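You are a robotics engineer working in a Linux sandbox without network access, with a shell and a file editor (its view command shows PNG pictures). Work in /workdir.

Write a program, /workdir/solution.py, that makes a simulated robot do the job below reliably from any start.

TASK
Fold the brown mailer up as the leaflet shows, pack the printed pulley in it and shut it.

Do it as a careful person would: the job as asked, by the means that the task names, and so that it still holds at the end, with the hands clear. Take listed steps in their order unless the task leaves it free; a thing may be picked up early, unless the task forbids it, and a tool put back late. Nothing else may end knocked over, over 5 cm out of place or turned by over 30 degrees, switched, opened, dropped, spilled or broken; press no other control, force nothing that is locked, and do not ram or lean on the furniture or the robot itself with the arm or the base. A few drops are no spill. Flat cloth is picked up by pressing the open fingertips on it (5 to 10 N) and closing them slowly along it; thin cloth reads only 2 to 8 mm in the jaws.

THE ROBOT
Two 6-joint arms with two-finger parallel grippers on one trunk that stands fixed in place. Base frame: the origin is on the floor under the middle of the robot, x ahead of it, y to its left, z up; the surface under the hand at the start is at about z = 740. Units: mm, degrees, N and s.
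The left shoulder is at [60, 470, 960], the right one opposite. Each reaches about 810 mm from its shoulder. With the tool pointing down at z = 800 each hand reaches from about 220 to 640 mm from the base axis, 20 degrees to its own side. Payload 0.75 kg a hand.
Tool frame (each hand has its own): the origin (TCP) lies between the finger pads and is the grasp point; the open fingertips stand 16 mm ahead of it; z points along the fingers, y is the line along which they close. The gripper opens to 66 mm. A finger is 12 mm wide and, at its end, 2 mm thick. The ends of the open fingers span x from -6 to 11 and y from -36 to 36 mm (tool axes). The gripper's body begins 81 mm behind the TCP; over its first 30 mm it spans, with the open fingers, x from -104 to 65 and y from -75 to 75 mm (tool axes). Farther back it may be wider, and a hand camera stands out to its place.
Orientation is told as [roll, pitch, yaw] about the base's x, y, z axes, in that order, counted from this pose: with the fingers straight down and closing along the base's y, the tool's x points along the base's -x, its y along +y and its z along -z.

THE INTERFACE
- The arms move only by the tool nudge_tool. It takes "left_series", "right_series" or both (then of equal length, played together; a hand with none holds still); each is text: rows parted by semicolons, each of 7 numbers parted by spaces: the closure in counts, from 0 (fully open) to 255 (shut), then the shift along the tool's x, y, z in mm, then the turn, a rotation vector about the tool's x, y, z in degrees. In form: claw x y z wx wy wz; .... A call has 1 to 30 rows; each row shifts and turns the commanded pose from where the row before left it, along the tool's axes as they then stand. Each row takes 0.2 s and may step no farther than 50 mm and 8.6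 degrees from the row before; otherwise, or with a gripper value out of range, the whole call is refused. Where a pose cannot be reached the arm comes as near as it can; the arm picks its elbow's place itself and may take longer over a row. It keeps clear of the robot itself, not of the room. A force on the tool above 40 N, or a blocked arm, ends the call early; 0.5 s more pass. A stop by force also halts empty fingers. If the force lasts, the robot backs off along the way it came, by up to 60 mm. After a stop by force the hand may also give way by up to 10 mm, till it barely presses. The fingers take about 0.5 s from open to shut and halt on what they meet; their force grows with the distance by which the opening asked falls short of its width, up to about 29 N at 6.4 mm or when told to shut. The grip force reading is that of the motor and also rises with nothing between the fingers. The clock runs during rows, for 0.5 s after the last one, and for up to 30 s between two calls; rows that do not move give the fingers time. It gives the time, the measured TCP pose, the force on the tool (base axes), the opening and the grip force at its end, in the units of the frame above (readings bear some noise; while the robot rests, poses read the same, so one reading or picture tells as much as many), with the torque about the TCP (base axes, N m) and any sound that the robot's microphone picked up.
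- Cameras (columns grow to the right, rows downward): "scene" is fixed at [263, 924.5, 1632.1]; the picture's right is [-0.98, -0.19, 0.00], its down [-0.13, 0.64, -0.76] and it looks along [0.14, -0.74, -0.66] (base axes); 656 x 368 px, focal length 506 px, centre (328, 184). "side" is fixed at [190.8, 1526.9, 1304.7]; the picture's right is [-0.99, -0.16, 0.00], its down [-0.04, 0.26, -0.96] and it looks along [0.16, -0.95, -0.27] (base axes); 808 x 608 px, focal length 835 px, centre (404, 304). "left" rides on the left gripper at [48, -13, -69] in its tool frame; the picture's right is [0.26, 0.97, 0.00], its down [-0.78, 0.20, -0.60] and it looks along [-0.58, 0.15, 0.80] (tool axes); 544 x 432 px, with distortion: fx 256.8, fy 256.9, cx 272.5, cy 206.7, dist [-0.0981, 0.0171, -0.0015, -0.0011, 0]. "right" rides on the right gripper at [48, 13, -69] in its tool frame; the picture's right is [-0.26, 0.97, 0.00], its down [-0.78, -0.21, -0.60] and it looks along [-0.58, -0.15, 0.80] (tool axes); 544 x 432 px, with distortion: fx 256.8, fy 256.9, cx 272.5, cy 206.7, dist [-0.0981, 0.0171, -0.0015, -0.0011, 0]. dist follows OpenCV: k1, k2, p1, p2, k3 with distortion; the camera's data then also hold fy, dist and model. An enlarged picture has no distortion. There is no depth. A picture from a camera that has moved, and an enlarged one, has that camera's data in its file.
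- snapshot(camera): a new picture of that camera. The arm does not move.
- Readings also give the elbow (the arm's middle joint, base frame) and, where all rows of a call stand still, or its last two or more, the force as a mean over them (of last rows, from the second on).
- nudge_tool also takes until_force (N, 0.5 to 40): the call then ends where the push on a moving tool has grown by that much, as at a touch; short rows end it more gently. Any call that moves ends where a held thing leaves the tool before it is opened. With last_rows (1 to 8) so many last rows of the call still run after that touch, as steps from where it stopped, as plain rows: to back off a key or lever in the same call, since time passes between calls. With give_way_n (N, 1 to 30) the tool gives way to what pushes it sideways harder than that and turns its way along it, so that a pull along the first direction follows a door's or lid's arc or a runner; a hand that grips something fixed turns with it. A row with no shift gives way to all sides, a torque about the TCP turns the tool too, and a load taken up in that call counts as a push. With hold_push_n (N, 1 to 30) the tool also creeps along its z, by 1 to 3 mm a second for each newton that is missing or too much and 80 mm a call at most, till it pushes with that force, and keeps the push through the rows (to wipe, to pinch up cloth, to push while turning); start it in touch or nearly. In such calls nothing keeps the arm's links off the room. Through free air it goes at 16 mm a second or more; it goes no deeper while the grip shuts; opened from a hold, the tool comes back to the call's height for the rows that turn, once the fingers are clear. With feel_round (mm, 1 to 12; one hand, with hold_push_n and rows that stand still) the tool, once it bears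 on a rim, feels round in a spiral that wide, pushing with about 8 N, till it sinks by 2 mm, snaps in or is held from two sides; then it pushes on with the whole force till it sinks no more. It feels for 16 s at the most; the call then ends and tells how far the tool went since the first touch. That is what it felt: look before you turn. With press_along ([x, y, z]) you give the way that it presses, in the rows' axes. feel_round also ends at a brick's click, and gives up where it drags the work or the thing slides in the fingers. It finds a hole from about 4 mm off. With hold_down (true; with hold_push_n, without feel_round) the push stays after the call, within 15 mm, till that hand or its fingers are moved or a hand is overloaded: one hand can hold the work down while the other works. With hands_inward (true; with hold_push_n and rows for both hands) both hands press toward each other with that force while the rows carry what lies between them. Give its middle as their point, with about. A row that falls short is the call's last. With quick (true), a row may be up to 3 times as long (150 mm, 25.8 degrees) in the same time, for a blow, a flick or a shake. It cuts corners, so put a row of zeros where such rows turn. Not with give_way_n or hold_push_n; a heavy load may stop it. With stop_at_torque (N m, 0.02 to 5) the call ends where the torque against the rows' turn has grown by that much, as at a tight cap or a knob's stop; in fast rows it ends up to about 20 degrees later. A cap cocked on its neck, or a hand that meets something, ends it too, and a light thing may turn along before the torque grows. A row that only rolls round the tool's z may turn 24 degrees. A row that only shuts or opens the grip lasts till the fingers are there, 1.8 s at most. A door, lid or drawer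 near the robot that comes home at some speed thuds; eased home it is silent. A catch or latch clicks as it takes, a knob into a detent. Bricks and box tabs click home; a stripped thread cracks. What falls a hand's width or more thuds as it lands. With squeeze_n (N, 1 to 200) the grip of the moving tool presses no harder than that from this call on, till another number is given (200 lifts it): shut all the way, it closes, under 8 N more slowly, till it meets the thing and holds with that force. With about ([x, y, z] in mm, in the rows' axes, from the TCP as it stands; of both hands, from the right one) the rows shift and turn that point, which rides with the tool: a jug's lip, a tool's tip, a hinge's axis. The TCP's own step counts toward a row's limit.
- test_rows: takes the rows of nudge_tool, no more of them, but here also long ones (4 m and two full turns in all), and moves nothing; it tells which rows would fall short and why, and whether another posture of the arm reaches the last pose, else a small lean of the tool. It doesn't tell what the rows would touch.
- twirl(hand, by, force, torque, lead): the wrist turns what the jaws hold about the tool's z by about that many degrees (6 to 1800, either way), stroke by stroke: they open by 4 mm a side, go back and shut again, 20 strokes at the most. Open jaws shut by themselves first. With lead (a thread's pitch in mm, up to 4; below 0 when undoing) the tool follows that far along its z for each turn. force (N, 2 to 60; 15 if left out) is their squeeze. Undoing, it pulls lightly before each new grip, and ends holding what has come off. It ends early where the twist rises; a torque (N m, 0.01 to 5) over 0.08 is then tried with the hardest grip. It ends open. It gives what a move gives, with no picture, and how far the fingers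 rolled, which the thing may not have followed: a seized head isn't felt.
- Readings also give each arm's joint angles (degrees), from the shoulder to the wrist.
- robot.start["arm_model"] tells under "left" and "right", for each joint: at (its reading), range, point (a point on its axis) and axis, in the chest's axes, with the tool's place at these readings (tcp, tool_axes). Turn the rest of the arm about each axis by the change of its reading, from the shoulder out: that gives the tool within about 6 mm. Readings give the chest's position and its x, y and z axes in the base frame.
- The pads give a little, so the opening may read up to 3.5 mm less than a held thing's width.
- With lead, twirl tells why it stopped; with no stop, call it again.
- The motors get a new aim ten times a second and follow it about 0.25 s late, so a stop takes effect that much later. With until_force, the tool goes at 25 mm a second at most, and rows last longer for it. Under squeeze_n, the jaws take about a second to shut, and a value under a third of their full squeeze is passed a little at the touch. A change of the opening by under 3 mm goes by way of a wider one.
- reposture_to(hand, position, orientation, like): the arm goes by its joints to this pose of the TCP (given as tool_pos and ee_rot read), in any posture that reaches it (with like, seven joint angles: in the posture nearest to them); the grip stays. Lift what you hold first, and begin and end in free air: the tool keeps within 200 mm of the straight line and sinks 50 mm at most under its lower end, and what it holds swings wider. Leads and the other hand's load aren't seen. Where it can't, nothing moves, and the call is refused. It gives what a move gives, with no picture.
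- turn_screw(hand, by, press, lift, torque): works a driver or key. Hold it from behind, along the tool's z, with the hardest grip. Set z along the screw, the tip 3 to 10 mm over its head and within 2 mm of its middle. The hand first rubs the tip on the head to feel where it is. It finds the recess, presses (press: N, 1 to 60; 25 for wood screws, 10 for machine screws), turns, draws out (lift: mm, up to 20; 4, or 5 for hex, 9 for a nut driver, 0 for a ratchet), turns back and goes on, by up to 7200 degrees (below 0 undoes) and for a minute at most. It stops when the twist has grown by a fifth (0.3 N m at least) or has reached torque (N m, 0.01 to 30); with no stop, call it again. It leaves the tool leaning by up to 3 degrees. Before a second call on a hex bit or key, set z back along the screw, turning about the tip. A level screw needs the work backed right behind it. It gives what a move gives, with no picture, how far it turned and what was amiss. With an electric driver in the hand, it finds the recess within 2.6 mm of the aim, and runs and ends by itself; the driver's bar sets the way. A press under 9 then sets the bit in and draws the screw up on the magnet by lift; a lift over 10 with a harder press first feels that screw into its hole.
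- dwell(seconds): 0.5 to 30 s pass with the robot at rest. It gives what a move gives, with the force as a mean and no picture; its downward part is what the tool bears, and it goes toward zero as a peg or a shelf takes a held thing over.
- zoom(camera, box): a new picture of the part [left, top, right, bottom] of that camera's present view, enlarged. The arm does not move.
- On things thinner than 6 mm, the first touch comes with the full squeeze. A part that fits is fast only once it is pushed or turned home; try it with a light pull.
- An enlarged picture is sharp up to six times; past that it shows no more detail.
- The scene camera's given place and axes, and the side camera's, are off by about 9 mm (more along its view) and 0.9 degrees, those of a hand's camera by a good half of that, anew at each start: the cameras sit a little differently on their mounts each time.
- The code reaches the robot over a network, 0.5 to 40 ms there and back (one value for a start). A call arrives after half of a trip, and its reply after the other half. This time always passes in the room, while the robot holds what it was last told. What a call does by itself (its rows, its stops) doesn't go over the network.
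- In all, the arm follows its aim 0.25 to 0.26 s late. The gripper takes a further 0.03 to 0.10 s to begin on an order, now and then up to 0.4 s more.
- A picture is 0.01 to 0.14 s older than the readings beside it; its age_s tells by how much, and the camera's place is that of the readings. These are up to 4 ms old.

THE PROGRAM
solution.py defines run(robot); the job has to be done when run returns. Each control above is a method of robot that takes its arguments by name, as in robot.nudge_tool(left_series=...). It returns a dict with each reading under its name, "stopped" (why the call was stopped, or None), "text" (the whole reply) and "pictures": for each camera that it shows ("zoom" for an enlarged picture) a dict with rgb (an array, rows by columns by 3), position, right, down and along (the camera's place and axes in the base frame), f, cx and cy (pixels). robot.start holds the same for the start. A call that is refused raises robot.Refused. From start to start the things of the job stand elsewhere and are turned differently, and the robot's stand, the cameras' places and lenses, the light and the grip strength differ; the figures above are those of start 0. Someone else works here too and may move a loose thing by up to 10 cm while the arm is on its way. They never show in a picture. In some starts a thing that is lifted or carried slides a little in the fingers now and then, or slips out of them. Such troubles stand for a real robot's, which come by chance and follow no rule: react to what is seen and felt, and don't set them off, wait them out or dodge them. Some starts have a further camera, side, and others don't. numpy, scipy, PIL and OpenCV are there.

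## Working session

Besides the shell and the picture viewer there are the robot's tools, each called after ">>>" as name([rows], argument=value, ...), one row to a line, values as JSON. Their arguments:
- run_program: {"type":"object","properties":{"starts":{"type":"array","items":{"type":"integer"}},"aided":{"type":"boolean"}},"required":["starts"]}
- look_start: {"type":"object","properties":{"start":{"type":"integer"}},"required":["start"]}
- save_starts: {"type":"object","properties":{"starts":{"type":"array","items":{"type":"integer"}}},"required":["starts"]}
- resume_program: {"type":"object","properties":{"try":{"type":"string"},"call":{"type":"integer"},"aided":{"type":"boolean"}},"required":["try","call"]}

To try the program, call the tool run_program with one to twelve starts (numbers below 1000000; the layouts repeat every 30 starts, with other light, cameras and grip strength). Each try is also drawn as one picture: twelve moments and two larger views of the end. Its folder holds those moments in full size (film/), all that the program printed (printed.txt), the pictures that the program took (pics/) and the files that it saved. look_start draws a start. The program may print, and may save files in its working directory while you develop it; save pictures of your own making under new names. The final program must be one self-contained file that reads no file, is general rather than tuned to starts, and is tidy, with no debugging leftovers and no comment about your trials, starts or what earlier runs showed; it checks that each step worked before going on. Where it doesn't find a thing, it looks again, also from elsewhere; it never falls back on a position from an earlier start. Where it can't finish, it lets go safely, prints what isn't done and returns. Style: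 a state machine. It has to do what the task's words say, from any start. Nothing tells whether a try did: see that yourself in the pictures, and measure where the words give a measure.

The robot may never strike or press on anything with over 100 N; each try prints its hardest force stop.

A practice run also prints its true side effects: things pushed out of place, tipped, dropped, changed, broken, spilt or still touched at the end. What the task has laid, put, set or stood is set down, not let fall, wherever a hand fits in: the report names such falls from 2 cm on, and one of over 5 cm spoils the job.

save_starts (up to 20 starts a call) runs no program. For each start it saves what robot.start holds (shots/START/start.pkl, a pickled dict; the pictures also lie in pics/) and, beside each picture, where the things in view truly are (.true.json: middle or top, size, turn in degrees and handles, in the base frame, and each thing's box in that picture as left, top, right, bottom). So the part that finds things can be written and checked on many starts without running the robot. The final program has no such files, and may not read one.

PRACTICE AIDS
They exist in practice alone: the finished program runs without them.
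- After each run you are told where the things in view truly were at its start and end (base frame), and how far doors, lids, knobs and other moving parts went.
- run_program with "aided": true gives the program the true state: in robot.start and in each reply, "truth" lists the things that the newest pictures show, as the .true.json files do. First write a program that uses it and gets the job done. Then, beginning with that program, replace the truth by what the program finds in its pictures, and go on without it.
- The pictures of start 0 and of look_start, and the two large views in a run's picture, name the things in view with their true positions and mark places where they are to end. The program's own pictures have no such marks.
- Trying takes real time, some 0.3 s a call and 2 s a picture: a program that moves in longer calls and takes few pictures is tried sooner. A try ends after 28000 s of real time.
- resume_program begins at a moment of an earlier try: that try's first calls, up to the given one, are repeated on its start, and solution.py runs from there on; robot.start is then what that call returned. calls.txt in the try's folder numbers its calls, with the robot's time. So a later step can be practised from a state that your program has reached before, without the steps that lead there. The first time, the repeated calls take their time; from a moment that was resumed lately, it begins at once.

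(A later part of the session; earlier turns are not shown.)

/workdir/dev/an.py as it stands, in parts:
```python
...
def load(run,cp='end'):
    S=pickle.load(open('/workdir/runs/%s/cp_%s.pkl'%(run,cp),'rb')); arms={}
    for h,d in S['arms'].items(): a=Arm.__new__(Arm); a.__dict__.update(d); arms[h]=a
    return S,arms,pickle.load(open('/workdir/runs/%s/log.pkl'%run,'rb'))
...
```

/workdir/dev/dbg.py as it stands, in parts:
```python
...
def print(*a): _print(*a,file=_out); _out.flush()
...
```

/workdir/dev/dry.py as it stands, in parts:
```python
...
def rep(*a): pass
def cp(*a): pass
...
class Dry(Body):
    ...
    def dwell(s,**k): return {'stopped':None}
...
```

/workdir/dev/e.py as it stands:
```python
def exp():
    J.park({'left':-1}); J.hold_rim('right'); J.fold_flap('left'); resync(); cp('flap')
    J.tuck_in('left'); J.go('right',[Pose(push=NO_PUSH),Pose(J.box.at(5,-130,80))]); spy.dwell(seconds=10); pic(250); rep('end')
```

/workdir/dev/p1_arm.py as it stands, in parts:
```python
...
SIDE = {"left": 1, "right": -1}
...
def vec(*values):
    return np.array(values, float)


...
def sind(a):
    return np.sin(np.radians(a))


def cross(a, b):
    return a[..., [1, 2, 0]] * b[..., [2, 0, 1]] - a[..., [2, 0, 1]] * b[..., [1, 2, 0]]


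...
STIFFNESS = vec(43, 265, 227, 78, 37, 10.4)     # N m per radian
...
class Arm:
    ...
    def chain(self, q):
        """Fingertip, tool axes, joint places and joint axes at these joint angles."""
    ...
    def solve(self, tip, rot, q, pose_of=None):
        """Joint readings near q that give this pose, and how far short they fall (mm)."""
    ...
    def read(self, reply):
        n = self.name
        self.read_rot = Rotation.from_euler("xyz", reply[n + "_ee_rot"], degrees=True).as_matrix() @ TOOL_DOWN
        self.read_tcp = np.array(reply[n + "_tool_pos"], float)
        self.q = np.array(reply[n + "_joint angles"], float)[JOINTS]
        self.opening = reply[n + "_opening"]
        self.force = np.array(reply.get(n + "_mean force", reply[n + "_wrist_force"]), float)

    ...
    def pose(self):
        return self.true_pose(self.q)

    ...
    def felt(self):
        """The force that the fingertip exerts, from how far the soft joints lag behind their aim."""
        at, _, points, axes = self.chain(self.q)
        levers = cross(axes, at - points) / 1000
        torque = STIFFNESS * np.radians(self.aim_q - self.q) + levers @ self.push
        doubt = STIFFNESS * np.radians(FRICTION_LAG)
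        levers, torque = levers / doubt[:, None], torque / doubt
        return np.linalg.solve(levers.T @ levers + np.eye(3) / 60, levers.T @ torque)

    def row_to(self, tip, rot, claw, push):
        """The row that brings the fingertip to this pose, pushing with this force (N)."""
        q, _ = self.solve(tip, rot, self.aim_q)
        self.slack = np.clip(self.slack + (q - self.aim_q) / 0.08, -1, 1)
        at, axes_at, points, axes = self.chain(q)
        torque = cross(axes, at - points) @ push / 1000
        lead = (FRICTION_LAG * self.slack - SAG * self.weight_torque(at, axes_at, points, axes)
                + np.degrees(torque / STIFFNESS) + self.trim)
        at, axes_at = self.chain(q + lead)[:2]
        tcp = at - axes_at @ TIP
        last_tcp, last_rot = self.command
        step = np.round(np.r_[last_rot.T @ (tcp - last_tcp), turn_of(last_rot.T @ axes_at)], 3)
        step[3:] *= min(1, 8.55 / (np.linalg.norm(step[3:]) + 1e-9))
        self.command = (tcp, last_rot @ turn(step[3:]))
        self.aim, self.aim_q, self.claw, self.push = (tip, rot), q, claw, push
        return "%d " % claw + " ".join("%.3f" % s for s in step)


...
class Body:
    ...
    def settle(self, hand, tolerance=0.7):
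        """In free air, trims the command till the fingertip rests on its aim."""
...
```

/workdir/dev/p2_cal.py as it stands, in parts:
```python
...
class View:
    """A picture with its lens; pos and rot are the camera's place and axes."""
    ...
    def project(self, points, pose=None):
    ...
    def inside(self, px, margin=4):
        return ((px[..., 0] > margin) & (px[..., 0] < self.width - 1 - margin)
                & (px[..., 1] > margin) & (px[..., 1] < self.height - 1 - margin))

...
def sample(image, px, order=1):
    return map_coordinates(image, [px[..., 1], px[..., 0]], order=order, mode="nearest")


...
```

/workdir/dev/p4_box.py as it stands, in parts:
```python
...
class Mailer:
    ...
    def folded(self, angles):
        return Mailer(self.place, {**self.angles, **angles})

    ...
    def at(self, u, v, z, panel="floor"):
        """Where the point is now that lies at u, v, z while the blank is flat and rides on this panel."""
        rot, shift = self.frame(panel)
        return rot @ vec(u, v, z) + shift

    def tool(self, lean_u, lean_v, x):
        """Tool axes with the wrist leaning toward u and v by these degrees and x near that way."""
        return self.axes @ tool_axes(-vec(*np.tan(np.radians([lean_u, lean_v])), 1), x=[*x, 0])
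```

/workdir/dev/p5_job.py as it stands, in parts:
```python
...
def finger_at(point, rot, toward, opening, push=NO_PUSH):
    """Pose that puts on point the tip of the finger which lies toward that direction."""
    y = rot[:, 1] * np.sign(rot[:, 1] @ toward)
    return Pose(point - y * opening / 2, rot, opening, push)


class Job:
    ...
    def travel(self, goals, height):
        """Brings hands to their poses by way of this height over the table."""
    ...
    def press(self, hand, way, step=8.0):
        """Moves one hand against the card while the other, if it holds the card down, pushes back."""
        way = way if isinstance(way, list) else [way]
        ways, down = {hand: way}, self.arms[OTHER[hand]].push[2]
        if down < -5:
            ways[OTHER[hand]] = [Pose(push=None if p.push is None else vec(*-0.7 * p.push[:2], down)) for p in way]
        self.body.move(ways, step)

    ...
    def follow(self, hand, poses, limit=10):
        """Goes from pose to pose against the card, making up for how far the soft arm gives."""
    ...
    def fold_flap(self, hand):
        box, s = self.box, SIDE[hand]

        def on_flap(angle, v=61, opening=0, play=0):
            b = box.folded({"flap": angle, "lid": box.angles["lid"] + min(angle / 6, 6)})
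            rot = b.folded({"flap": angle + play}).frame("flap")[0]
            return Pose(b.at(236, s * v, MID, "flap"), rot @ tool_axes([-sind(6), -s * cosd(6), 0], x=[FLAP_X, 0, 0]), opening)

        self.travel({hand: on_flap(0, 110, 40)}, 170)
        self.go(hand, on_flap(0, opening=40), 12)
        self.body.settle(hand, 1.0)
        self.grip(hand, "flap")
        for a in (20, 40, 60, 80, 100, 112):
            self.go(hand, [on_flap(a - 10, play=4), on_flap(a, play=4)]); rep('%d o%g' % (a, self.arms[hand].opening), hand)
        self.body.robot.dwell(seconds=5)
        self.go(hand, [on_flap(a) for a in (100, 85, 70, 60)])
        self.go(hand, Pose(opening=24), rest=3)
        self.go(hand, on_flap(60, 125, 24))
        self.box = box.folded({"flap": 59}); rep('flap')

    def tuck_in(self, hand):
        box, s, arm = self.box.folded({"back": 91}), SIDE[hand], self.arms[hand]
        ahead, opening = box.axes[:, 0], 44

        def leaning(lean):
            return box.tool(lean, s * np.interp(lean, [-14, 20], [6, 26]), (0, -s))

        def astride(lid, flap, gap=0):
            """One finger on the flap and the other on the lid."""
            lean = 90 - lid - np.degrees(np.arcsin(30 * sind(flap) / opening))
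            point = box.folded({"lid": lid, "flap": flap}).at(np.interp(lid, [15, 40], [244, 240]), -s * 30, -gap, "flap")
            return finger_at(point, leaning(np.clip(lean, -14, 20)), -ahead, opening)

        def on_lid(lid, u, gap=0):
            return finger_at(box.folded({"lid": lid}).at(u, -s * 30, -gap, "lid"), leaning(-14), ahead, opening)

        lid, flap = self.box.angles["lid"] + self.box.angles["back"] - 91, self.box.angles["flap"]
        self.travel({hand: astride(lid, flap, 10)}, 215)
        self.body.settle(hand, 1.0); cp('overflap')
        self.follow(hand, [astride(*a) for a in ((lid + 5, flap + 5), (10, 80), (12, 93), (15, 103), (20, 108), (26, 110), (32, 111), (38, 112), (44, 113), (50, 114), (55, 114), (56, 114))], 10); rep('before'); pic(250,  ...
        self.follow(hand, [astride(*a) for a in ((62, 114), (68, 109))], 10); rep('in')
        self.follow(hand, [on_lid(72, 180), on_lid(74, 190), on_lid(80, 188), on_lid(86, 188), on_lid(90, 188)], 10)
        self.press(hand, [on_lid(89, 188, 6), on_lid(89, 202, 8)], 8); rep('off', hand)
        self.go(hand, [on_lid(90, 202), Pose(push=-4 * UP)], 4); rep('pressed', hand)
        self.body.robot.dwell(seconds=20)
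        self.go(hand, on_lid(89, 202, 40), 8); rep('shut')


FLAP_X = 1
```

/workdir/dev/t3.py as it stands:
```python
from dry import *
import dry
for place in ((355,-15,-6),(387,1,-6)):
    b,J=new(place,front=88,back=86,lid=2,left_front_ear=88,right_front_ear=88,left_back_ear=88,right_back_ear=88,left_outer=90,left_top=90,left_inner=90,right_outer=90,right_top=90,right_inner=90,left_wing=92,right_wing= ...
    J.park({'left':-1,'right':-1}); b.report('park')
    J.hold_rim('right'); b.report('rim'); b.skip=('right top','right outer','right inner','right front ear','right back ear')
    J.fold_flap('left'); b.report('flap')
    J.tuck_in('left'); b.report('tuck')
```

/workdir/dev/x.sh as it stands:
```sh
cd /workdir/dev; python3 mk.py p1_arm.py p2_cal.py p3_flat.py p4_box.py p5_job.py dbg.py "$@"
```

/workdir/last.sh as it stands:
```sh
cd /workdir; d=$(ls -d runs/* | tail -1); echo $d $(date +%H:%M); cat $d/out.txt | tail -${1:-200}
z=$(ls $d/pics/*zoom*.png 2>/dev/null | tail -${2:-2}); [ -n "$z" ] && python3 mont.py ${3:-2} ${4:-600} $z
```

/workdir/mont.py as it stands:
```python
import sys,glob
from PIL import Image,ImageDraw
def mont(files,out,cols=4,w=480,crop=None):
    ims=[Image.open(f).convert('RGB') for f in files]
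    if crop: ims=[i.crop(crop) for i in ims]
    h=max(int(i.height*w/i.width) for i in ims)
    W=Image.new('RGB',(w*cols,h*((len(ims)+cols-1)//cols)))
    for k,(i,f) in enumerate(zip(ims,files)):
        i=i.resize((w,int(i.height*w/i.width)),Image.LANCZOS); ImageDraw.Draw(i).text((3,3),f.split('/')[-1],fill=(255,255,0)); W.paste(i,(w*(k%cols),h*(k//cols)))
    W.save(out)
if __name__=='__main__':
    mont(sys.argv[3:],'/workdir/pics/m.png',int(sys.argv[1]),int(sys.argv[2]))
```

>>> resume_program(try="039_start1", call=328, aided=true)

```text
start 1: the program ran to its end; ended at 727 s after 59 calls; force stops 0; side effects: none; picture: runs/043_start1/film.png
truly, at the start (base frame, mm): brown mailer middle [393.0, 18.0, 741.0], turned -96.0 degrees; printed pulley middle [562.0, 301.0, 756.0], turned 72.0 degrees; brown mailer inside top [397.0, 17.0, 743.0], turned -96.0 degrees; brown mailer right front ear middle [304.0, -83.0, 741.0], turned to -0.0 degrees (shut 90.0, open 0.0); brown mailer right outer wall middle [382.0, -97.0, 741.0], turned to -0.0 degrees (shut 90.0, open 0.0); brown mailer right wall top middle [379.0, -127.0, 741.0], turned to 0.0 degrees (shut 90.0, open 0.0); brown mailer right inner wall middle [376.0, -156.0, 741.0], turned to 0.0 degrees (shut 90.0, open 0.0); brown mailer front wall middle [313.0, 25.0, 741.0], turned to 0.0 degrees (shut 90.0, open 0.0); brown mailer right back ear middle [461.0, -98.0, 741.0], turned to 0.0 degrees (shut 90.0, open 0.0); brown mailer back wall middle [473.0, 10.0, 741.0], turned to -0.0 degrees (shut 90.0, open 0.0); brown mailer left inner wall middle [410.0, 191.0, 741.0], turned to 0.0 degrees (shut 90.0, open 0.0); brown mailer left wall top middle [407.0, 162.0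, 741.0], turned to 0.0 degrees (shut 90.0, open 0.0); brown mailer left front ear middle [325.0, 133.0, 741.0], turned to -0.0 degrees (shut 90.0, open 0.0); brown mailer left outer wall middle [404.0, 132.0, 741.0], turned to -0.0 degrees (shut 90.0, open 0.0); brown mailer right lid wing middle [543.0, -94.0, 741.0], turned to 0.0 degrees (shut 90.0, open 0.0); brown mailer lid middle [552.0, 2.0, 741.0], turned to -0.0 degrees (shut 90.0, open 0.0)
truly, at the end (base frame, mm): brown mailer middle [402.0, -6.0, 741.0], turned -111.0 degrees; printed pulley middle [412.0, -12.0, 755.0], turned -17.0 degrees; brown mailer inside top [406.0, -7.0, 743.0], turned -111.0 degrees; brown mailer right wall top middle [372.0, -86.0, 794.0], turned to 92.7 degrees (shut 90.0, open 0.0); brown mailer right outer wall middle [370.0, -89.0, 768.0], turned to 89.5 degrees (shut 90.0, open 0.0); brown mailer right back ear middle [401.0, -97.0, 768.0], turned to 89.4 degrees (shut 90.0, open 0.0); brown mailer right inner wall middle [373.0, -82.0, 768.0], turned to 86.5 degrees (shut 90.0, open 0.0); brown mailer right lid wing middle [378.0, -78.0, 773.0], turned to 94.2 degrees (shut 90.0, open 0.0); brown mailer front wall middle [352.0, 13.0, 768.0], turned to 89.4 degrees (shut 90.0, open 0.0); brown mailer tuck flap middle [356.0, 12.0, 767.0], turned to 84.2 degrees (shut 90.0, open 0.0); brown mailer lid middle [406.0, -7.0, 792.0], turned to 94.9 degrees (shut 90.0, open 0.0); brown mailer left wall top middle [433.0, 74.0, 795.0], turned to 80.9 degrees (shut 90.0, open 0.0); brown mailer left front ear middle [404.0, 84.0, 767.0], turned to 89.5 degrees (shut 90.0, open 0.0); brown mailer back wall middle [454.0, -26.0, 768.0], turned to 87.6 degrees (shut 90.0, open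 0.0); brown mailer left lid wing middle [433.0, 64.0, 773.0], turned to 90.5 degrees (shut 90.0, open 0.0); brown mailer left inner wall middle [432.0, 70.0, 770.0], turned to 98.3 degrees (shut 90.0, open 0.0)
truly, parts that move: brown mailer right front ear turns from 90 (shut) to 0 (open) degrees: -0 at the start, -0 to -0 on the way, -0 at the end; brown mailer right outer wall turns from 90 (shut) to 0 (open) degrees: -0 at the start, -0 to 90.5 on the way, 89.5 at the end; brown mailer right wall top turns from 90 (shut) to 0 (open) degrees: 0 at the start, 0 to 94 on the way, 92.7 at the end; brown mailer right inner wall turns from 90 (shut) to 0 (open) degrees: 0 at the start, 0 to 98.4 on the way, 86.5 at the end; brown mailer front wall turns from 90 (shut) to 0 (open) degrees: 0 at the start, 0 to 89.7 on the way, 89.4 at the end; brown mailer right back ear turns from 90 (shut) to 0 (open) degrees: 0 at the start, 0 to 90.2 on the way, 89.4 at the end; brown mailer back wall turns from 90 (shut) to 0 (open) degrees: -0 at the start, -0 to 87.6 on the way, 87.6 at the end; brown mailer left inner wall turns from 90 (shut) to 0 (open) degrees: 0 at the start, 0 to 98.3 on the way, 98.3 at the end
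```

```bash
cd /workdir; sh last.sh 60 4 4 350
```

```text
runs/043_start1 19:36
rim #334 R [4 -83 56] lag [1.1 -1.6 -0.4] box 380,0,-5 t0 F=90 B=85 lbe=89 rbe=90 lo=90 lt=81 li=98 ro=90 rt=93 ri=87 lw=91 rw=94
grip 2.2 #341 L [65 61 182] lag [-0.3 -0.5 0.5] box 381,1,-5 t0 
20 o2.2 #342 L [48 61 181] lag [1.2 0.0 0.2] lid=5 flap=22
40 o2.2 #343 L [34 61 176] lag [1.6 0.0 0.3] lid=8 flap=41
60 o2.2 #344 L [29 61 169] lag [1.9 0.3 0.4] box 382,1,-6 t0 flap=60
80 o2.2 #345 L [27 61 161] lag [1.5 0.0 0.6] flap=81
100 o2.8 #346 L [24 60 153] lag [5 1.2 0.2] box 386,0,-8 t0 lid=14 flap=92
112 o4.2 #347 L [25 58 148] lag [6 2.6 -0.1] box 391,-1,-11 t0 lid=18 flap=94 lw=89
flap #351 L [32 126 169] lag [-1.0 -1.1 0.3] R [7 -83 56] lag [-2.2 -1.7 0.2] box 392,-1,-11 t0 lid=7 flap=52 lw=90
CHECKPOINT flap 351
CHECKPOINT overflap 356
f[-0.1 0.1 1.1] #357 L [32 -30 168] lag [-0.7 0.1 -2.2] lid=12 flap=66
f[0.4 -0.7 -2.2] #358 L [23 -30 156] lag [-1.5 0.3 -6] lid=15 flap=77
f[0.5 -0.7 -2.3] #359 L [20 -31 144] lag [-0.9 0.6 -3] lid=18 flap=92
f[-0.5 0.3 -2.6] #360 L [18 -32 136] lag [-1.6 1.7 -2.6] lid=20 flap=100
f[-0.8 0.7 -4] #361 L [11 -31 127] lag [0.1 1.0 -1.5] lid=26 flap=104
f[0.4 -0.4 -6] #362 L [2.9 -31 122] lag [1.6 0.8 -3] B=87 lid=34 flap=100
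f[0.6 0.0 -4] #363 L [-5 -31 109] lag [3 0.6 2.9] lid=44 flap=103
f[1.0 -0.1 -4] #364 L [-9 -31 104] lag [2.5 0.8 2.4] lid=49
f[1.8 -0.6 -9] #365 L [-13 -31 97] lag [1.9 0.5 2.8] lid=54
f[2.1 -0.1 -11] #366 L [-18 -32 89] lag [3 1.6 4] lid=61
f[1.9 1.0 -10] #367 L [-22 -31 80] lag [4 1.4 6] lid=68 flap=101
f[1.4 2.5 -8] #368 L [-23 -31 78] lag [5 0.9 7] 
before #368 L [-23 -31 78] lag [5 0.9 7] R [5 -82 56] lag [-1.9 -2.7 -0.0] 
f[2.0 2.7 -1.9] #372 L [-27 -27 69] lag [5 -3 9] lid=78 flap=97 lfe=90
STOP stopped in row 2 (left hand): the held thing left the tool; 
f[0.7 2.3 7] #374 L [-17 -19 64] lag [-9 -11 4] box 407,-7,-21 t0 lid=81
in #374 L [-17 -19 64] lag [-9 -11 4] R [6 -85 56] lag [-2.6 1.0 -0.3] 
f[-1.4 1.1 5] #375 L [-19 -20 80] lag [-18 -10 -8] box 407,-7,-21 t2 lid=73
f[-3 1.3 3] #376 L [-37 -27 81] lag [-11 -2.7 -9] box 406,-7,-20 t2 
f[-4 1.5 2.0] #377 L [-46 -29 69] lag [-1.9 -1.0 -6] box 406,-8,-20 t1 lid=81 flap=95
f[-2.7 1.5 3] #378 L [-53 -31 58] lag [4 0.8 -3] lid=88 flap=90
f[-0.9 0.5 2.7] #379 L [-53 -31 54] lag [4 0.6 -4] lid=90 flap=88
off #380 L [-60 -27 56] lag [-3 -2.8 2.5] box 406,-8,-20 t0 
pressed #381 L [-62 -26 45] lag [-1.4 -4 4] lid=95 flap=84
shut #383 L [-62 -28 87] lag [-0.9 -1.8 4] R [18 -94 57] lag [-14 9 -0.7] box 405,-8,-20 t0 
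end #387 L [-62 -28 87] lag [-1.1 -1.7 3] R [5 -131 79] lag [0.4 0.8 1.1] box 402,-6,-21 t0 
CHECKPOINT end 387
```

```bash
cd /workdir/dev; python3 - <<'E'
s=open('p1_arm.py').read()
a=s.index("        at, _, points, axes = self.chain(self.q)\n        levers"); b=s.index("    def row_to")
s=s[:a]+'''        at, _, points, axes = self.chain(self.q)
        levers = cross(axes, at - points)
        give = levers.T @ (levers / STIFFNESS[:, None]) / 1000 + 0.5 * np.eye(3)
        return self.push + np.linalg.solve(give, self.aim[0] - self.pose[0])

'''+s[b:]
open('p1_arm.py','w').write(s)
s=open('p5_job.py').read()
s=s.replace("def on_flap(angle, v=61,","def on_flap(angle, v=60,").replace("for a in (20, 40, 60, 80, 100, 112):","for a in (20, 40, 60, 80, 92):").replace("for a in (100, 85, 70, 60)])","for a in (80, 65, 52)])").replace("on_flap(60, 125, 24)","on_flap(52, 125, 24)").replace('{"flap": 59}','{"flap": 51}')
s=s[:s.index("    def tuck_in")]+'''    def tuck_in(self, hand):
        box, s = self.box.folded({"back": 88}), SIDE[hand]
        ahead, opening = box.axes[:, 0], 47

        def leaning(lean):
            return box.tool(lean, s * np.interp(lean, [-10, 20], [14, 28]), (0, -s))

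        def astride(lid, flap, gap=0):
            """One finger on the flap and the other on the lid."""
            lean = 92 - lid - np.degrees(np.arcsin(32 * sind(flap) / opening))
            point = box.folded({"lid": lid, "flap": flap}).at(245, -s * 38, -gap, "flap")
            return finger_at(point, leaning(np.clip(lean, -14, 20)), -ahead, opening)

        def on_lid(lid, u, gap=0):
            return finger_at(box.folded({"lid": lid}).at(u, -s * 38, -gap, "lid"), leaning(-14), ahead, opening)

        lid, flap = self.box.angles["lid"] + self.box.angles["back"] - 88, self.box.angles["flap"]
        self.travel({hand: astride(lid, flap, 10)}, 215)
        self.body.settle(hand, 1.0); cp('overflap')
        self.follow(hand, [astride(*a) for a in ((lid + 5, flap + 5), (12, 78), (14, 93), (17, 103), (22, 108), (28, 110), (35, 111), (42, 112), (49, 112), (55, 112), (58, 112))], 10); rep('before')
        self.follow(hand, [astride(*a) for a in ((64, 110), (70, 104))], 10); rep('in')
        self.press(hand, [on_lid(73, 180), on_lid(76, 186)], 3); rep('back')
        self.follow(hand, [on_lid(a, 186) for a in (81, 86, 90, 92)], 10)
        self.body.robot.dwell(seconds=10)
        self.press(hand, on_lid(91, 186, 40), 8); rep('shut')


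FLAP_X = 1
'''
open('p5_job.py','w').write(s)
E
python3 t3.py | grep tuck; sh x.sh e.py ../runs/039_start1/cp_packed.pkl
```

```text
== tuck rows 69 | L>lid 0 tip press:36; L>flap 0 tip press:36
== tuck rows 66 | L>lid 0 tip press:36; L>flap 0 tip press:36
resume at call 328
```

>>> resume_program(try="039_start1", call=328, aided=true)

```text
start 1: the program ran to its end; ended at 712 s after 51 calls; force stops 0; side effects: none; picture: runs/044_start1/film.png
truly, at the start (base frame, mm): brown mailer middle [393.0, 18.0, 741.0], turned -96.0 degrees; printed pulley middle [562.0, 301.0, 756.0], turned 72.0 degrees; brown mailer inside top [397.0, 17.0, 743.0], turned -96.0 degrees; brown mailer right front ear middle [304.0, -83.0, 741.0], turned to -0.0 degrees (shut 90.0, open 0.0); brown mailer right outer wall middle [382.0, -97.0, 741.0], turned to -0.0 degrees (shut 90.0, open 0.0); brown mailer right wall top middle [379.0, -127.0, 741.0], turned to 0.0 degrees (shut 90.0, open 0.0); brown mailer right inner wall middle [376.0, -156.0, 741.0], turned to 0.0 degrees (shut 90.0, open 0.0); brown mailer front wall middle [313.0, 25.0, 741.0], turned to 0.0 degrees (shut 90.0, open 0.0); brown mailer right back ear middle [461.0, -98.0, 741.0], turned to 0.0 degrees (shut 90.0, open 0.0); brown mailer back wall middle [473.0, 10.0, 741.0], turned to -0.0 degrees (shut 90.0, open 0.0); brown mailer left inner wall middle [410.0, 191.0, 741.0], turned to 0.0 degrees (shut 90.0, open 0.0); brown mailer left wall top middle [407.0, 162.0, 741.0], turned to 0.0 degrees (shut 90.0, open 0.0); brown mailer left front ear middle [325.0, 133.0, 741.0], turned to -0.0 degrees (shut 90.0, open 0.0); brown mailer left outer wall middle [404.0, 132.0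, 741.0], turned to -0.0 degrees (shut 90.0, open 0.0); brown mailer right lid wing middle [543.0, -94.0, 741.0], turned to 0.0 degrees (shut 90.0, open 0.0); brown mailer lid middle [552.0, 2.0, 741.0], turned to -0.0 degrees (shut 90.0, open 0.0)
truly, at the end (base frame, mm): brown mailer middle [382.0, 0.0, 741.0], turned -96.0 degrees; printed pulley middle [393.0, -4.0, 755.0], turned -2.0 degrees; brown mailer inside top [386.0, 0.0, 743.0], turned -96.0 degrees; brown mailer right wall top middle [373.0, -85.0, 794.0], turned to 92.2 degrees (shut 90.0, open 0.0); brown mailer lid middle [382.0, 0.0, 792.0], turned to 91.1 degrees (shut 90.0, open 0.0); brown mailer right outer wall middle [373.0, -88.0, 768.0], turned to 89.5 degrees (shut 90.0, open 0.0); brown mailer right inner wall middle [374.0, -81.0, 768.0], turned to 87.1 degrees (shut 90.0, open 0.0); brown mailer right lid wing middle [374.0, -75.0, 773.0], turned to 94.2 degrees (shut 90.0, open 0.0); brown mailer right back ear middle [403.0, -88.0, 766.0], turned to 89.5 degrees (shut 90.0, open 0.0); brown mailer front wall middle [328.0, 6.0, 768.0], turned to 88.9 degrees (shut 90.0, open 0.0); brown mailer tuck flap middle [331.0, 5.0, 767.0], turned to 88.5 degrees (shut 90.0, open 0.0); brown mailer back wall middle [435.0, -5.0, 768.0], turned to 91.4 degrees (shut 90.0, open 0.0); brown mailer left wall top middle [390.0, 85.0, 795.0], turned to 80.9 degrees (shut 90.0, open 0.0); brown mailer left lid wing middle [389.0, 77.0, 773.0], turned to 90.7 degrees (shut 90.0, open 0.0); brown mailer left front ear middle [359.0, 88.0, 767.0], turned to 89.5 degrees (shut 90.0, open 0.0); brown mailer left inner wall middle [390.0, 81.0, 770.0], turned to 98.2 degrees (shut 90.0, open 0.0)
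truly, parts that move: brown mailer right front ear turns from 90 (shut) to 0 (open) degrees: -0 at the start, -0 to -0 on the way, -0 at the end; brown mailer right outer wall turns from 90 (shut) to 0 (open) degrees: -0 at the start, -0 to 90.5 on the way, 89.5 at the end; brown mailer right wall top turns from 90 (shut) to 0 (open) degrees: 0 at the start, 0 to 93.3 on the way, 92.2 at the end; brown mailer right inner wall turns from 90 (shut) to 0 (open) degrees: 0 at the start, 0 to 98.4 on the way, 87.1 at the end; brown mailer front wall turns from 90 (shut) to 0 (open) degrees: 0 at the start, 0 to 89.7 on the way, 88.9 at the end; brown mailer right back ear turns from 90 (shut) to 0 (open) degrees: 0 at the start, 0 to 90.2 on the way, 89.5 at the end; brown mailer back wall turns from 90 (shut) to 0 (open) degrees: -0 at the start, -0 to 91.5 on the way, 91.4 at the end; brown mailer left inner wall turns from 90 (shut) to 0 (open) degrees: 0 at the start, 0 to 98.3 on the way, 98.2 at the end
```

```bash
cd /workdir; sh last.sh 60 2 2 450
```

```text
runs/044_start1 19:45
rim #334 R [5 -82 56] lag [-0.5 -2.1 -0.4] box 380,0,-5 t0 F=90 B=85 lbe=89 rbe=90 lo=90 lt=81 li=98 ro=90 rt=92 ri=88 lw=91 rw=94
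grip 2.2 #340 L [65 61 183] lag [-0.4 -0.6 -0.3] box 381,1,-5 t0 
20 o2.2 #341 L [50 60 183] lag [-0.6 -0.3 -1.0] lid=4 flap=22
40 o2.2 #342 L [35 60 177] lag [0.4 0.3 -1.0] box 381,1,-6 t0 lid=7 flap=42
60 o2.2 #343 L [30 60 170] lag [1.1 0.4 -0.4] box 382,1,-6 t0 flap=61
80 o2.2 #344 L [28 60 162] lag [0.8 0.1 -0.1] flap=81
92 o2.2 #345 L [26 59 157] lag [2.4 0.9 -0.5] box 383,1,-6 t0 lid=9 flap=91 lw=94
flap #349 L [34 126 172] lag [-1.5 -0.5 0.7] R [7 -81 57] lag [-1.7 -3 -0.9] box 384,1,-6 t0 lid=3 flap=52 lw=91
CHECKPOINT flap 349
CHECKPOINT overflap 354
f[0.4 -0.6 -2.0] #355 L [46 -37 175] lag [-2.0 -0.7 -6] lid=9 flap=55
f[0.6 -1.0 -4] #356 L [27 -38 156] lag [-0.8 -0.3 -4] lid=15 flap=76
f[1.0 -1.4 -5] #357 L [23 -39 145] lag [0.8 0.6 -4] lid=17 flap=90
f[0.8 -1.0 -5] #358 L [21 -39 133] lag [0.3 1.4 -0.4] flap=106
f[0.0 -0.3 -7] #359 L [18 -39 129] lag [-3 1.1 -4] B=87
f[-0.0 -0.5 -8] #360 L [10 -38 120] lag [-1.5 -0.5 -2.6] B=92 lid=22 flap=118
f[-0.5 -0.4 -8] #361 L [4 -37 109] lag [-2.9 -1.2 -0.4] box 383,1,-6 t0 lid=30
f[-0.5 -0.7 -8] #362 L [-4 -37 102] lag [-1.0 -0.9 -0.7] lid=38
f[-0.1 -1.2 -8] #363 L [-11 -37 92] lag [0.9 -1.2 1.1] lid=48
f[0.3 -1.6 -8] #364 L [-15 -38 86] lag [1.3 -0.2 0.3] lid=54
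f[0.6 -1.8 -8] #365 L [-17 -38 81] lag [1.5 -0.4 1.1] lid=57
before #365 L [-17 -38 81] lag [1.5 -0.4 1.1] R [6 -82 56] lag [-1.9 -3 -0.5] 
f[0.5 -1.6 -6] #366 L [-21 -38 72] lag [1.3 -0.3 2.9] lid=65
f[0.1 -1.4 -6] #367 L [-22 -37 67] lag [-2.5 -0.9 -0.4] lid=70 flap=116
in #367 L [-22 -37 67] lag [-2.5 -0.9 -0.4] R [6 -82 56] lag [-2.2 -3 -0.3] 
STOP stopped in row 7 (left hand): the held thing left the tool; 
back #369 L [-34 -36 77] lag [-9 -2.3 -5] R [6 -84 56] lag [-2.3 -2.1 -0.3] lid=66 flap=104
f[-1.7 -1.0 -5] #370 L [-36 -36 72] lag [-8 -2.0 -7] box 383,1,-6 t1 lid=71
f[-1.1 -1.6 -6] #371 L [-46 -38 59] lag [0.9 -0.3 -1.0] lid=83 flap=96
f[-0.6 -2.3 -7] #372 L [-46 -38 54] lag [0.7 -0.5 -1.4] lid=87 flap=93
f[-0.1 -2.4 -6] #373 L [-49 -38 48] lag [3 0.2 2.3] lid=91 flap=88
shut #375 L [-44 -38 92] lag [-1.0 -0.2 -0.6] R [6 -86 56] lag [-2.0 0.1 -0.4] box 382,0,-6 t1 
end #379 L [-43 -38 94] lag [-2.0 -0.0 -2.2] R [4 -130 79] lag [1.1 0.1 0.9] box 382,0,-6 t0 lfe=90
CHECKPOINT end 379
```

View /workdir/pics/m.png

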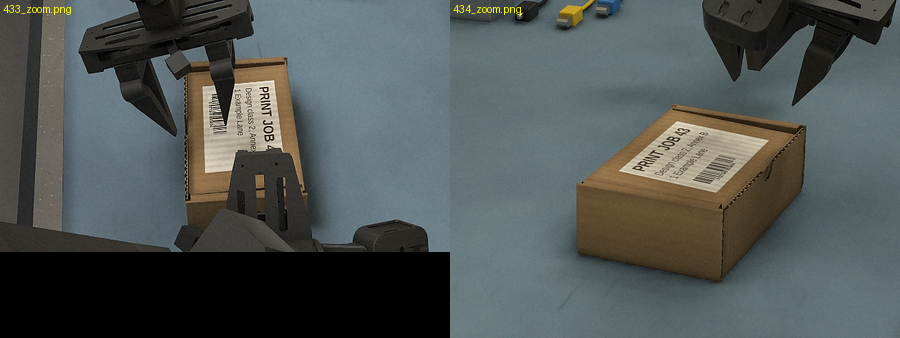

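```bash
cd /workdir; python3 - <<'E'
import pickle,json,glob,numpy as np
for n in range(20):
    s=pickle.load(open(f'shots/{n}/start.pkl','rb')); T={}
    for f in glob.glob(f'shots/{n}/pics/*.true.json'):
        j=json.load(open(f)); j=j if isinstance(j,list) else j.get('things',j)
        for t in j: T[t['name']]=t
    m=T['brown mailer']; p=T.get('printed pulley',{})
    print(n,'chest',round(s['chest position'][2]),[(k[:2],[int(x) for x in c['position']],int(c['f'])) for k,c in s['pictures'].items() if k in('scene','side')],'box',m['centre'][:2],m['yaw']+90,'pul',p.get('centre'),[k for k in T if 'mailer' not in k and 'pulley' not in k])
E
cat mont.py; python3 mont.py 4 480 $(for i in $(seq 0 19); do ls shots/$i/pics/*scene.png; done)
```

```text
0 chest 960 [('sc', [263, 924, 1632], 505), ('si', [190, 1526, 1304], 835)] box [392.0, -29.0] -20.0 pul [548.0, 286.0, 756.0] ['order tray']
1 chest 960 [('sc', [324, -517, 1401], 475), ('si', [57, 1152, 1282], 835)] box [393.0, 18.0] -6.0 pul [562.0, 301.0, 756.0] []
2 chest 960 [('sc', [208, -595, 1336], 505), ('si', [-30, 724, 1228], 835)] box [368.0, 38.0] -11.0 pul [513.0, 294.0, 756.0] ['order tray']
3 chest 960 [('sc', [344, -618, 1485], 405), ('si', [-214, -1283, 1565], 835)] box [394.0, -90.0] -5.0 pul [688.0, 227.0, 756.0] []
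4 chest 960 [('sc', [438, -578, 1530], 441), ('si', [128, -1068, 1320], 835)] box [387.0, 31.0] 22.0 pul [435.0, 298.0, 756.0] ['order tray']
5 chest 960 [('sc', [121, 958, 1719], 505), ('si', [253, 936, 1080], 835)] box [295.0, 33.0] 3.0 pul [517.0, 298.0, 756.0] ['order tray']
6 chest 960 [('sc', [400, 715, 1410], 505), ('si', [145, 1552, 1350], 835)] box [353.0, 70.0] -32.0 pul [520.0, 292.0, 756.0] []
7 chest 960 [('sc', [385, 723, 1720], 505), ('si', [168, 1024, 1202], 835)] box [300.0, -136.0] -27.0 pul [533.0, 20.0, 756.0] []
8 chest 960 [('sc', [563, 661, 1338], 505), ('si', [-330, -190, 1185], 736)] box [370.0, -92.0] -50.0 pul [593.0, 118.0, 756.0] []
9 chest 960 [('sc', [200, -524, 1428], 505), ('si', [732, -920, 1387], 835)] box [330.0, -1.0] 0.0 pul [509.0, 341.0, 756.0] ['order tray']
10 chest 960 [('sc', [296, 773, 1445], 505), ('si', [283, -660, 1162], 678)] box [298.0, 44.0] 3.0 pul [494.0, 281.0, 756.0] ['order tray']
11 chest 960 [('sc', [754, 623, 1416], 435), ('si', [124, 852, 1202], 835)] box [282.0, 23.0] -24.0 pul [491.0, 320.0, 756.0] ['order tray']
12 chest 960 [('sc', [-237, 1288, 1723], 505), ('si', [107, 859, 1041], 835)] box [352.0, 64.0] 9.0 pul [443.0, 292.0, 756.0] ['order tray']
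13 chest 960 [('sc', [54, 953, 1638], 505), ('si', [254, -722, 1069], 751)] box [365.0, -38.0] -2.0 pul [452.0, 310.0, 756.0] []
14 chest 960 [('sc', [334, -690, 1331], 505), ('si', [631, 888, 1113], 835)] box [257.0, -7.0] -2.0 pul [449.0, 318.0, 756.0] ['order tray']
15 chest 960 [('sc', [621, -441, 1431], 444), ('si', [3, 827, 1237], 833)] box [260.0, 38.0] 15.0 pul [498.0, 308.0, 756.0] ['order tray']
16 chest 960 [('sc', [-282, -676, 2144], 505), ('si', [359, -694, 1196], 741)] box [355.0, 66.0] 8.0 pul [345.0, 341.0, 756.0] ['order tray']
17 chest 960 [('sc', [443, -558, 1520], 432), ('si', [456, -1127, 1174], 835)] box [356.0, -59.0] -13.0 pul [495.0, 294.0, 756.0] ['order tray']
18 chest 960 [('sc', [-422, -702, 2124], 505), ('si', [150, -749, 1199], 670)] box [300.0, -10.0] -16.0 pul [296.0, 298.0, 756.0] ['order tray']
19 chest 960 [('sc', [738, -455, 1561], 312), ('si', [130, -696, 1149], 690)] box [362.0, -54.0] 3.0 pul [619.0, 280.0, 756.0] []
import sys,glob
from PIL import Image,ImageDraw
def mont(files,out,cols=4,w=480,crop=None):
    ims=[Image.open(f).convert('RGB') for f in files]
    if crop: ims=[i.crop(crop) for i in ims]
    h=max(int(i.height*w/i.width) for i in ims)
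    W=Image.new('RGB',(w*cols,h*((len(ims)+cols-1)//cols)))
    for k,(i,f) in enumerate(zip(ims,files)):
        i=i.resize((w,int(i.height*w/i.width)),Image.LANCZOS); ImageDraw.Draw(i).text((3,3),f.split('/')[-1],fill=(255,255,0)); W.paste(i,(w*(k%cols),h*(k//cols)))
    W.save(out)
if __name__=='__main__':
    mont(sys.argv[3:],'/workdir/pics/m.png',int(sys.argv[1]),int(sys.argv[2]))
```

View /workdir/pics/m.png

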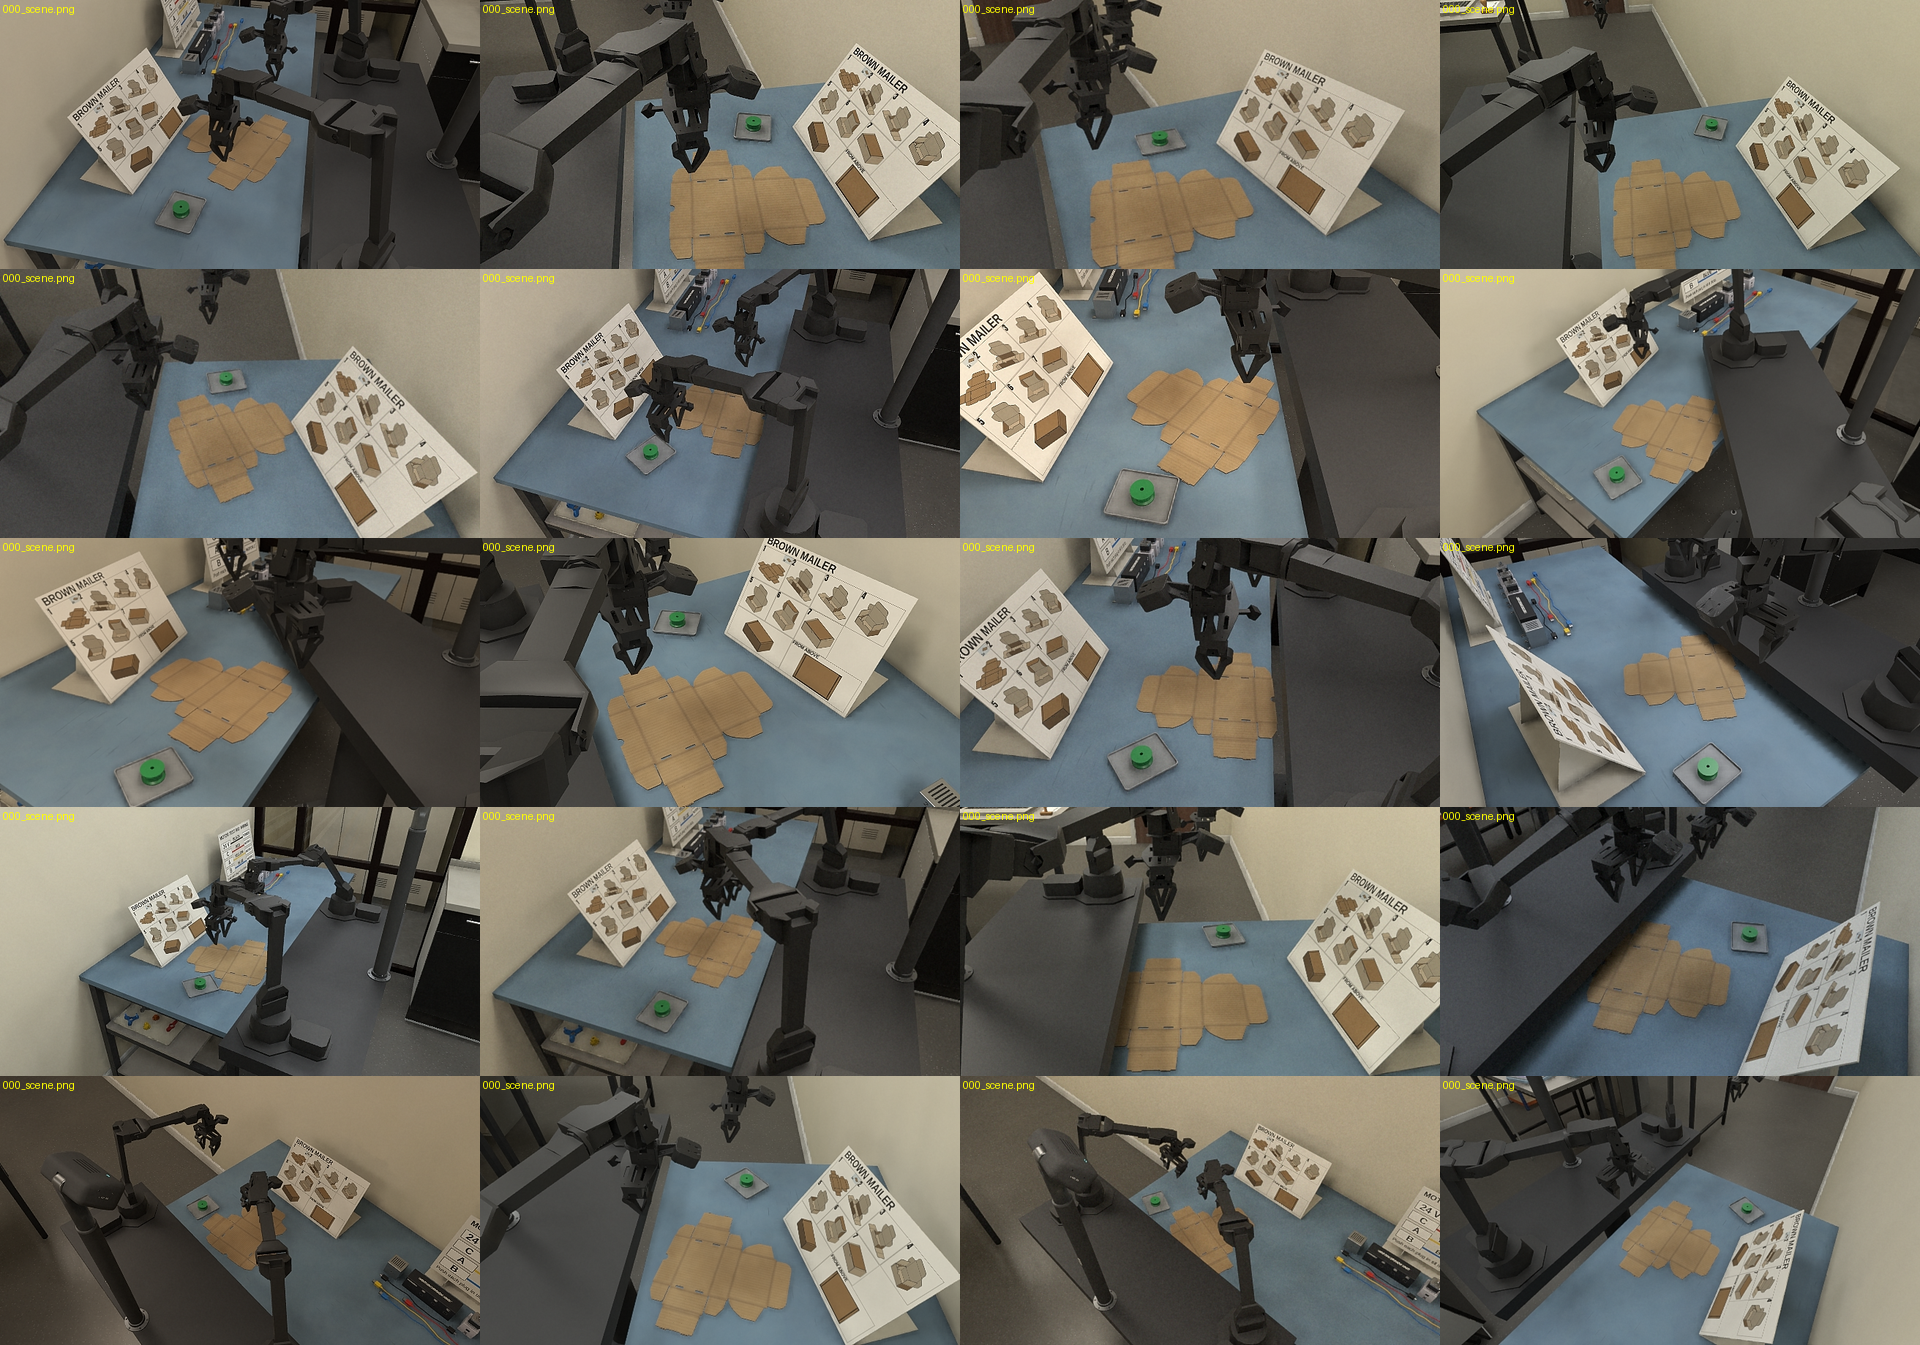

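```bash
cd /workdir/dev; cat > off.py <<'E'
import pickle,json,glob,sys
for f in ('p1_arm','p2_cal','p4_box'): exec(compile(open('/workdir/dev/%s.py'%f).read(),f,'exec'))
np.set_printoptions(suppress=True,linewidth=200,precision=2)
def shot(n):
    s=pickle.load(open(f'/workdir/shots/{n}/start.pkl','rb')); T={}
    for f in glob.glob(f'/workdir/shots/{n}/pics/*.true.json'):
        j=json.load(open(f)); j=j if isinstance(j,list) else j.get('things',j)
        for t in j: T[t['name']]=t
    m=T['brown mailer']; return s,T,vec(*m['centre'][:2],m['yaw']+90)
E
python3 - <<'E'
from off import *
for n in range(20):
    s,T,pl=shot(n); o=[]
    for k,p in s['pictures'].items():
        v=View(p); L=np.log(v.smooth+4); c1=L[...,0]-L[...,2]; c2=L[...,1]-(L[...,0]+L[...,2])/2
        g=np.stack(np.meshgrid(np.arange(200,620,8),np.arange(-350,350,8),[740]),-1).reshape(-1,3); px=v.project(g); px=px[v.inside(px)]
        a=sample(c1,px); br=sample(v.smooth.max(2),px)
        t=a<np.percentile(a,10)+.12; c=a>np.percentile(a,97)-.15
        o.append('%s %.2f %.2f b%d/%d d%d'%(k[:2],np.median(a[t]),np.median(a[c]),np.median(br[t]),np.median(br[c]),100*c2.max()))
    print(n,' | '.join(o))
E
cd ..; python3 mont.py 4 400 $(for i in 3 7 14 16; do ls shots/$i/pics/*left.png shots/$i/pics/*right.png; done)
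```

```text
0 sc -0.22 0.54 b116/134 d116 | ri -0.22 0.55 b115/133 d39 | le -0.27 0.48 b134/149 d172 | si -0.18 0.56 b125/147 d96
1 sc -0.22 0.53 b127/152 d93 | ri -0.23 0.53 b122/145 d38 | le -0.21 0.55 b134/151 d142 | si -0.18 0.57 b117/144 d136
2 sc -0.21 0.55 b123/144 d105 | ri -0.13 0.63 b142/173 d114 | le -0.15 0.60 b150/177 d134 | si -0.21 0.55 b127/143 d148
3 sc -0.22 0.54 b128/141 d96 | ri -0.22 0.54 b131/148 d33 | le -0.25 0.09 b133/32 d19 | si -0.23 0.52 b154/171 d100
4 sc -0.24 0.52 b130/149 d90 | ri -0.20 0.56 b132/155 d75 | le -0.21 0.55 b133/156 d107 | si -0.20 0.55 b127/151 d94
5 sc -0.26 0.51 b123/127 d97 | ri -0.30 0.46 b120/124 d20 | le -0.19 0.58 b120/145 d71 | si -0.18 0.56 b132/153 d154
6 sc -0.16 0.58 b141/175 d152 | ri -0.16 0.58 b129/169 d135 | le -0.20 0.54 b138/160 d131 | si -0.18 0.55 b128/154 d95
7 sc -0.23 0.52 b139/163 d130 | ri -0.15 0.60 b118/157 d16 | le 0.20 0.20 b32/32 d14 | si -0.16 0.59 b125/159 d92
8 sc -0.14 0.62 b119/155 d162 | ri -0.15 0.61 b109/143 d36 | le -0.17 0.60 b119/147 d141 | si -0.11 0.65 b120/159 d94
9 sc -0.21 0.55 b133/152 d103 | ri -0.26 0.49 b135/146 d28 | le -0.26 0.52 b132/137 d149 | si -0.17 0.58 b129/153 d123
10 sc -0.24 0.52 b130/143 d162 | ri -0.24 0.52 b133/148 d105 | le -0.22 0.54 b121/132 d149 | si -0.23 0.52 b123/137 d120
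11 sc -0.28 0.44 b150/157 d86 | ri -0.32 0.41 b147/151 d32 | le -0.38 0.37 b176/148 d159 | si -0.29 0.43 b160/165 d134
12 sc -0.29 0.45 b139/153 d90 | ri -0.27 0.46 b161/179 d77 | le -0.28 0.47 b120/140 d158 | si -0.26 0.46 b142/155 d160
13 sc -0.20 0.56 b123/142 d112 | ri -0.26 0.49 b144/160 d48 | le -0.21 0.54 b134/159 d122 | si -0.19 0.56 b124/146 d98
14 sc -0.23 0.53 b127/141 d89 | ri -0.23 0.54 b107/123 d34 | le -0.20 0.57 b119/140 d130 | si -0.21 0.54 b127/138 d148
15 sc -0.35 0.40 b123/120 d84 | ri -0.24 0.52 b116/132 d57 | le -0.28 0.48 b144/148 d115 | si -0.32 0.44 b130/133 d156
16 sc -0.12 0.66 b89/117 d102 | ri -0.20 0.56 b113/140 d80 | le -0.13 0.66 b115/132 d60 | si -0.07 0.69 b117/149 d98
17 sc -0.26 0.50 b135/145 d100 | ri -0.25 0.51 b133/147 d34 | le -0.27 0.51 b128/131 d158 | si -0.20 0.54 b138/156 d126
18 sc -0.16 0.59 b110/137 d93 | ri -0.24 0.52 b130/147 d54 | le -0.20 0.55 b127/138 d92 | si -0.15 0.61 b116/143 d98
19 sc -0.28 0.48 b130/143 d105 | ri -0.31 0.44 b143/149 d36 | le -0.05 0.05 b26/36 d32 | si -0.24 0.51 b139/160 d95
```

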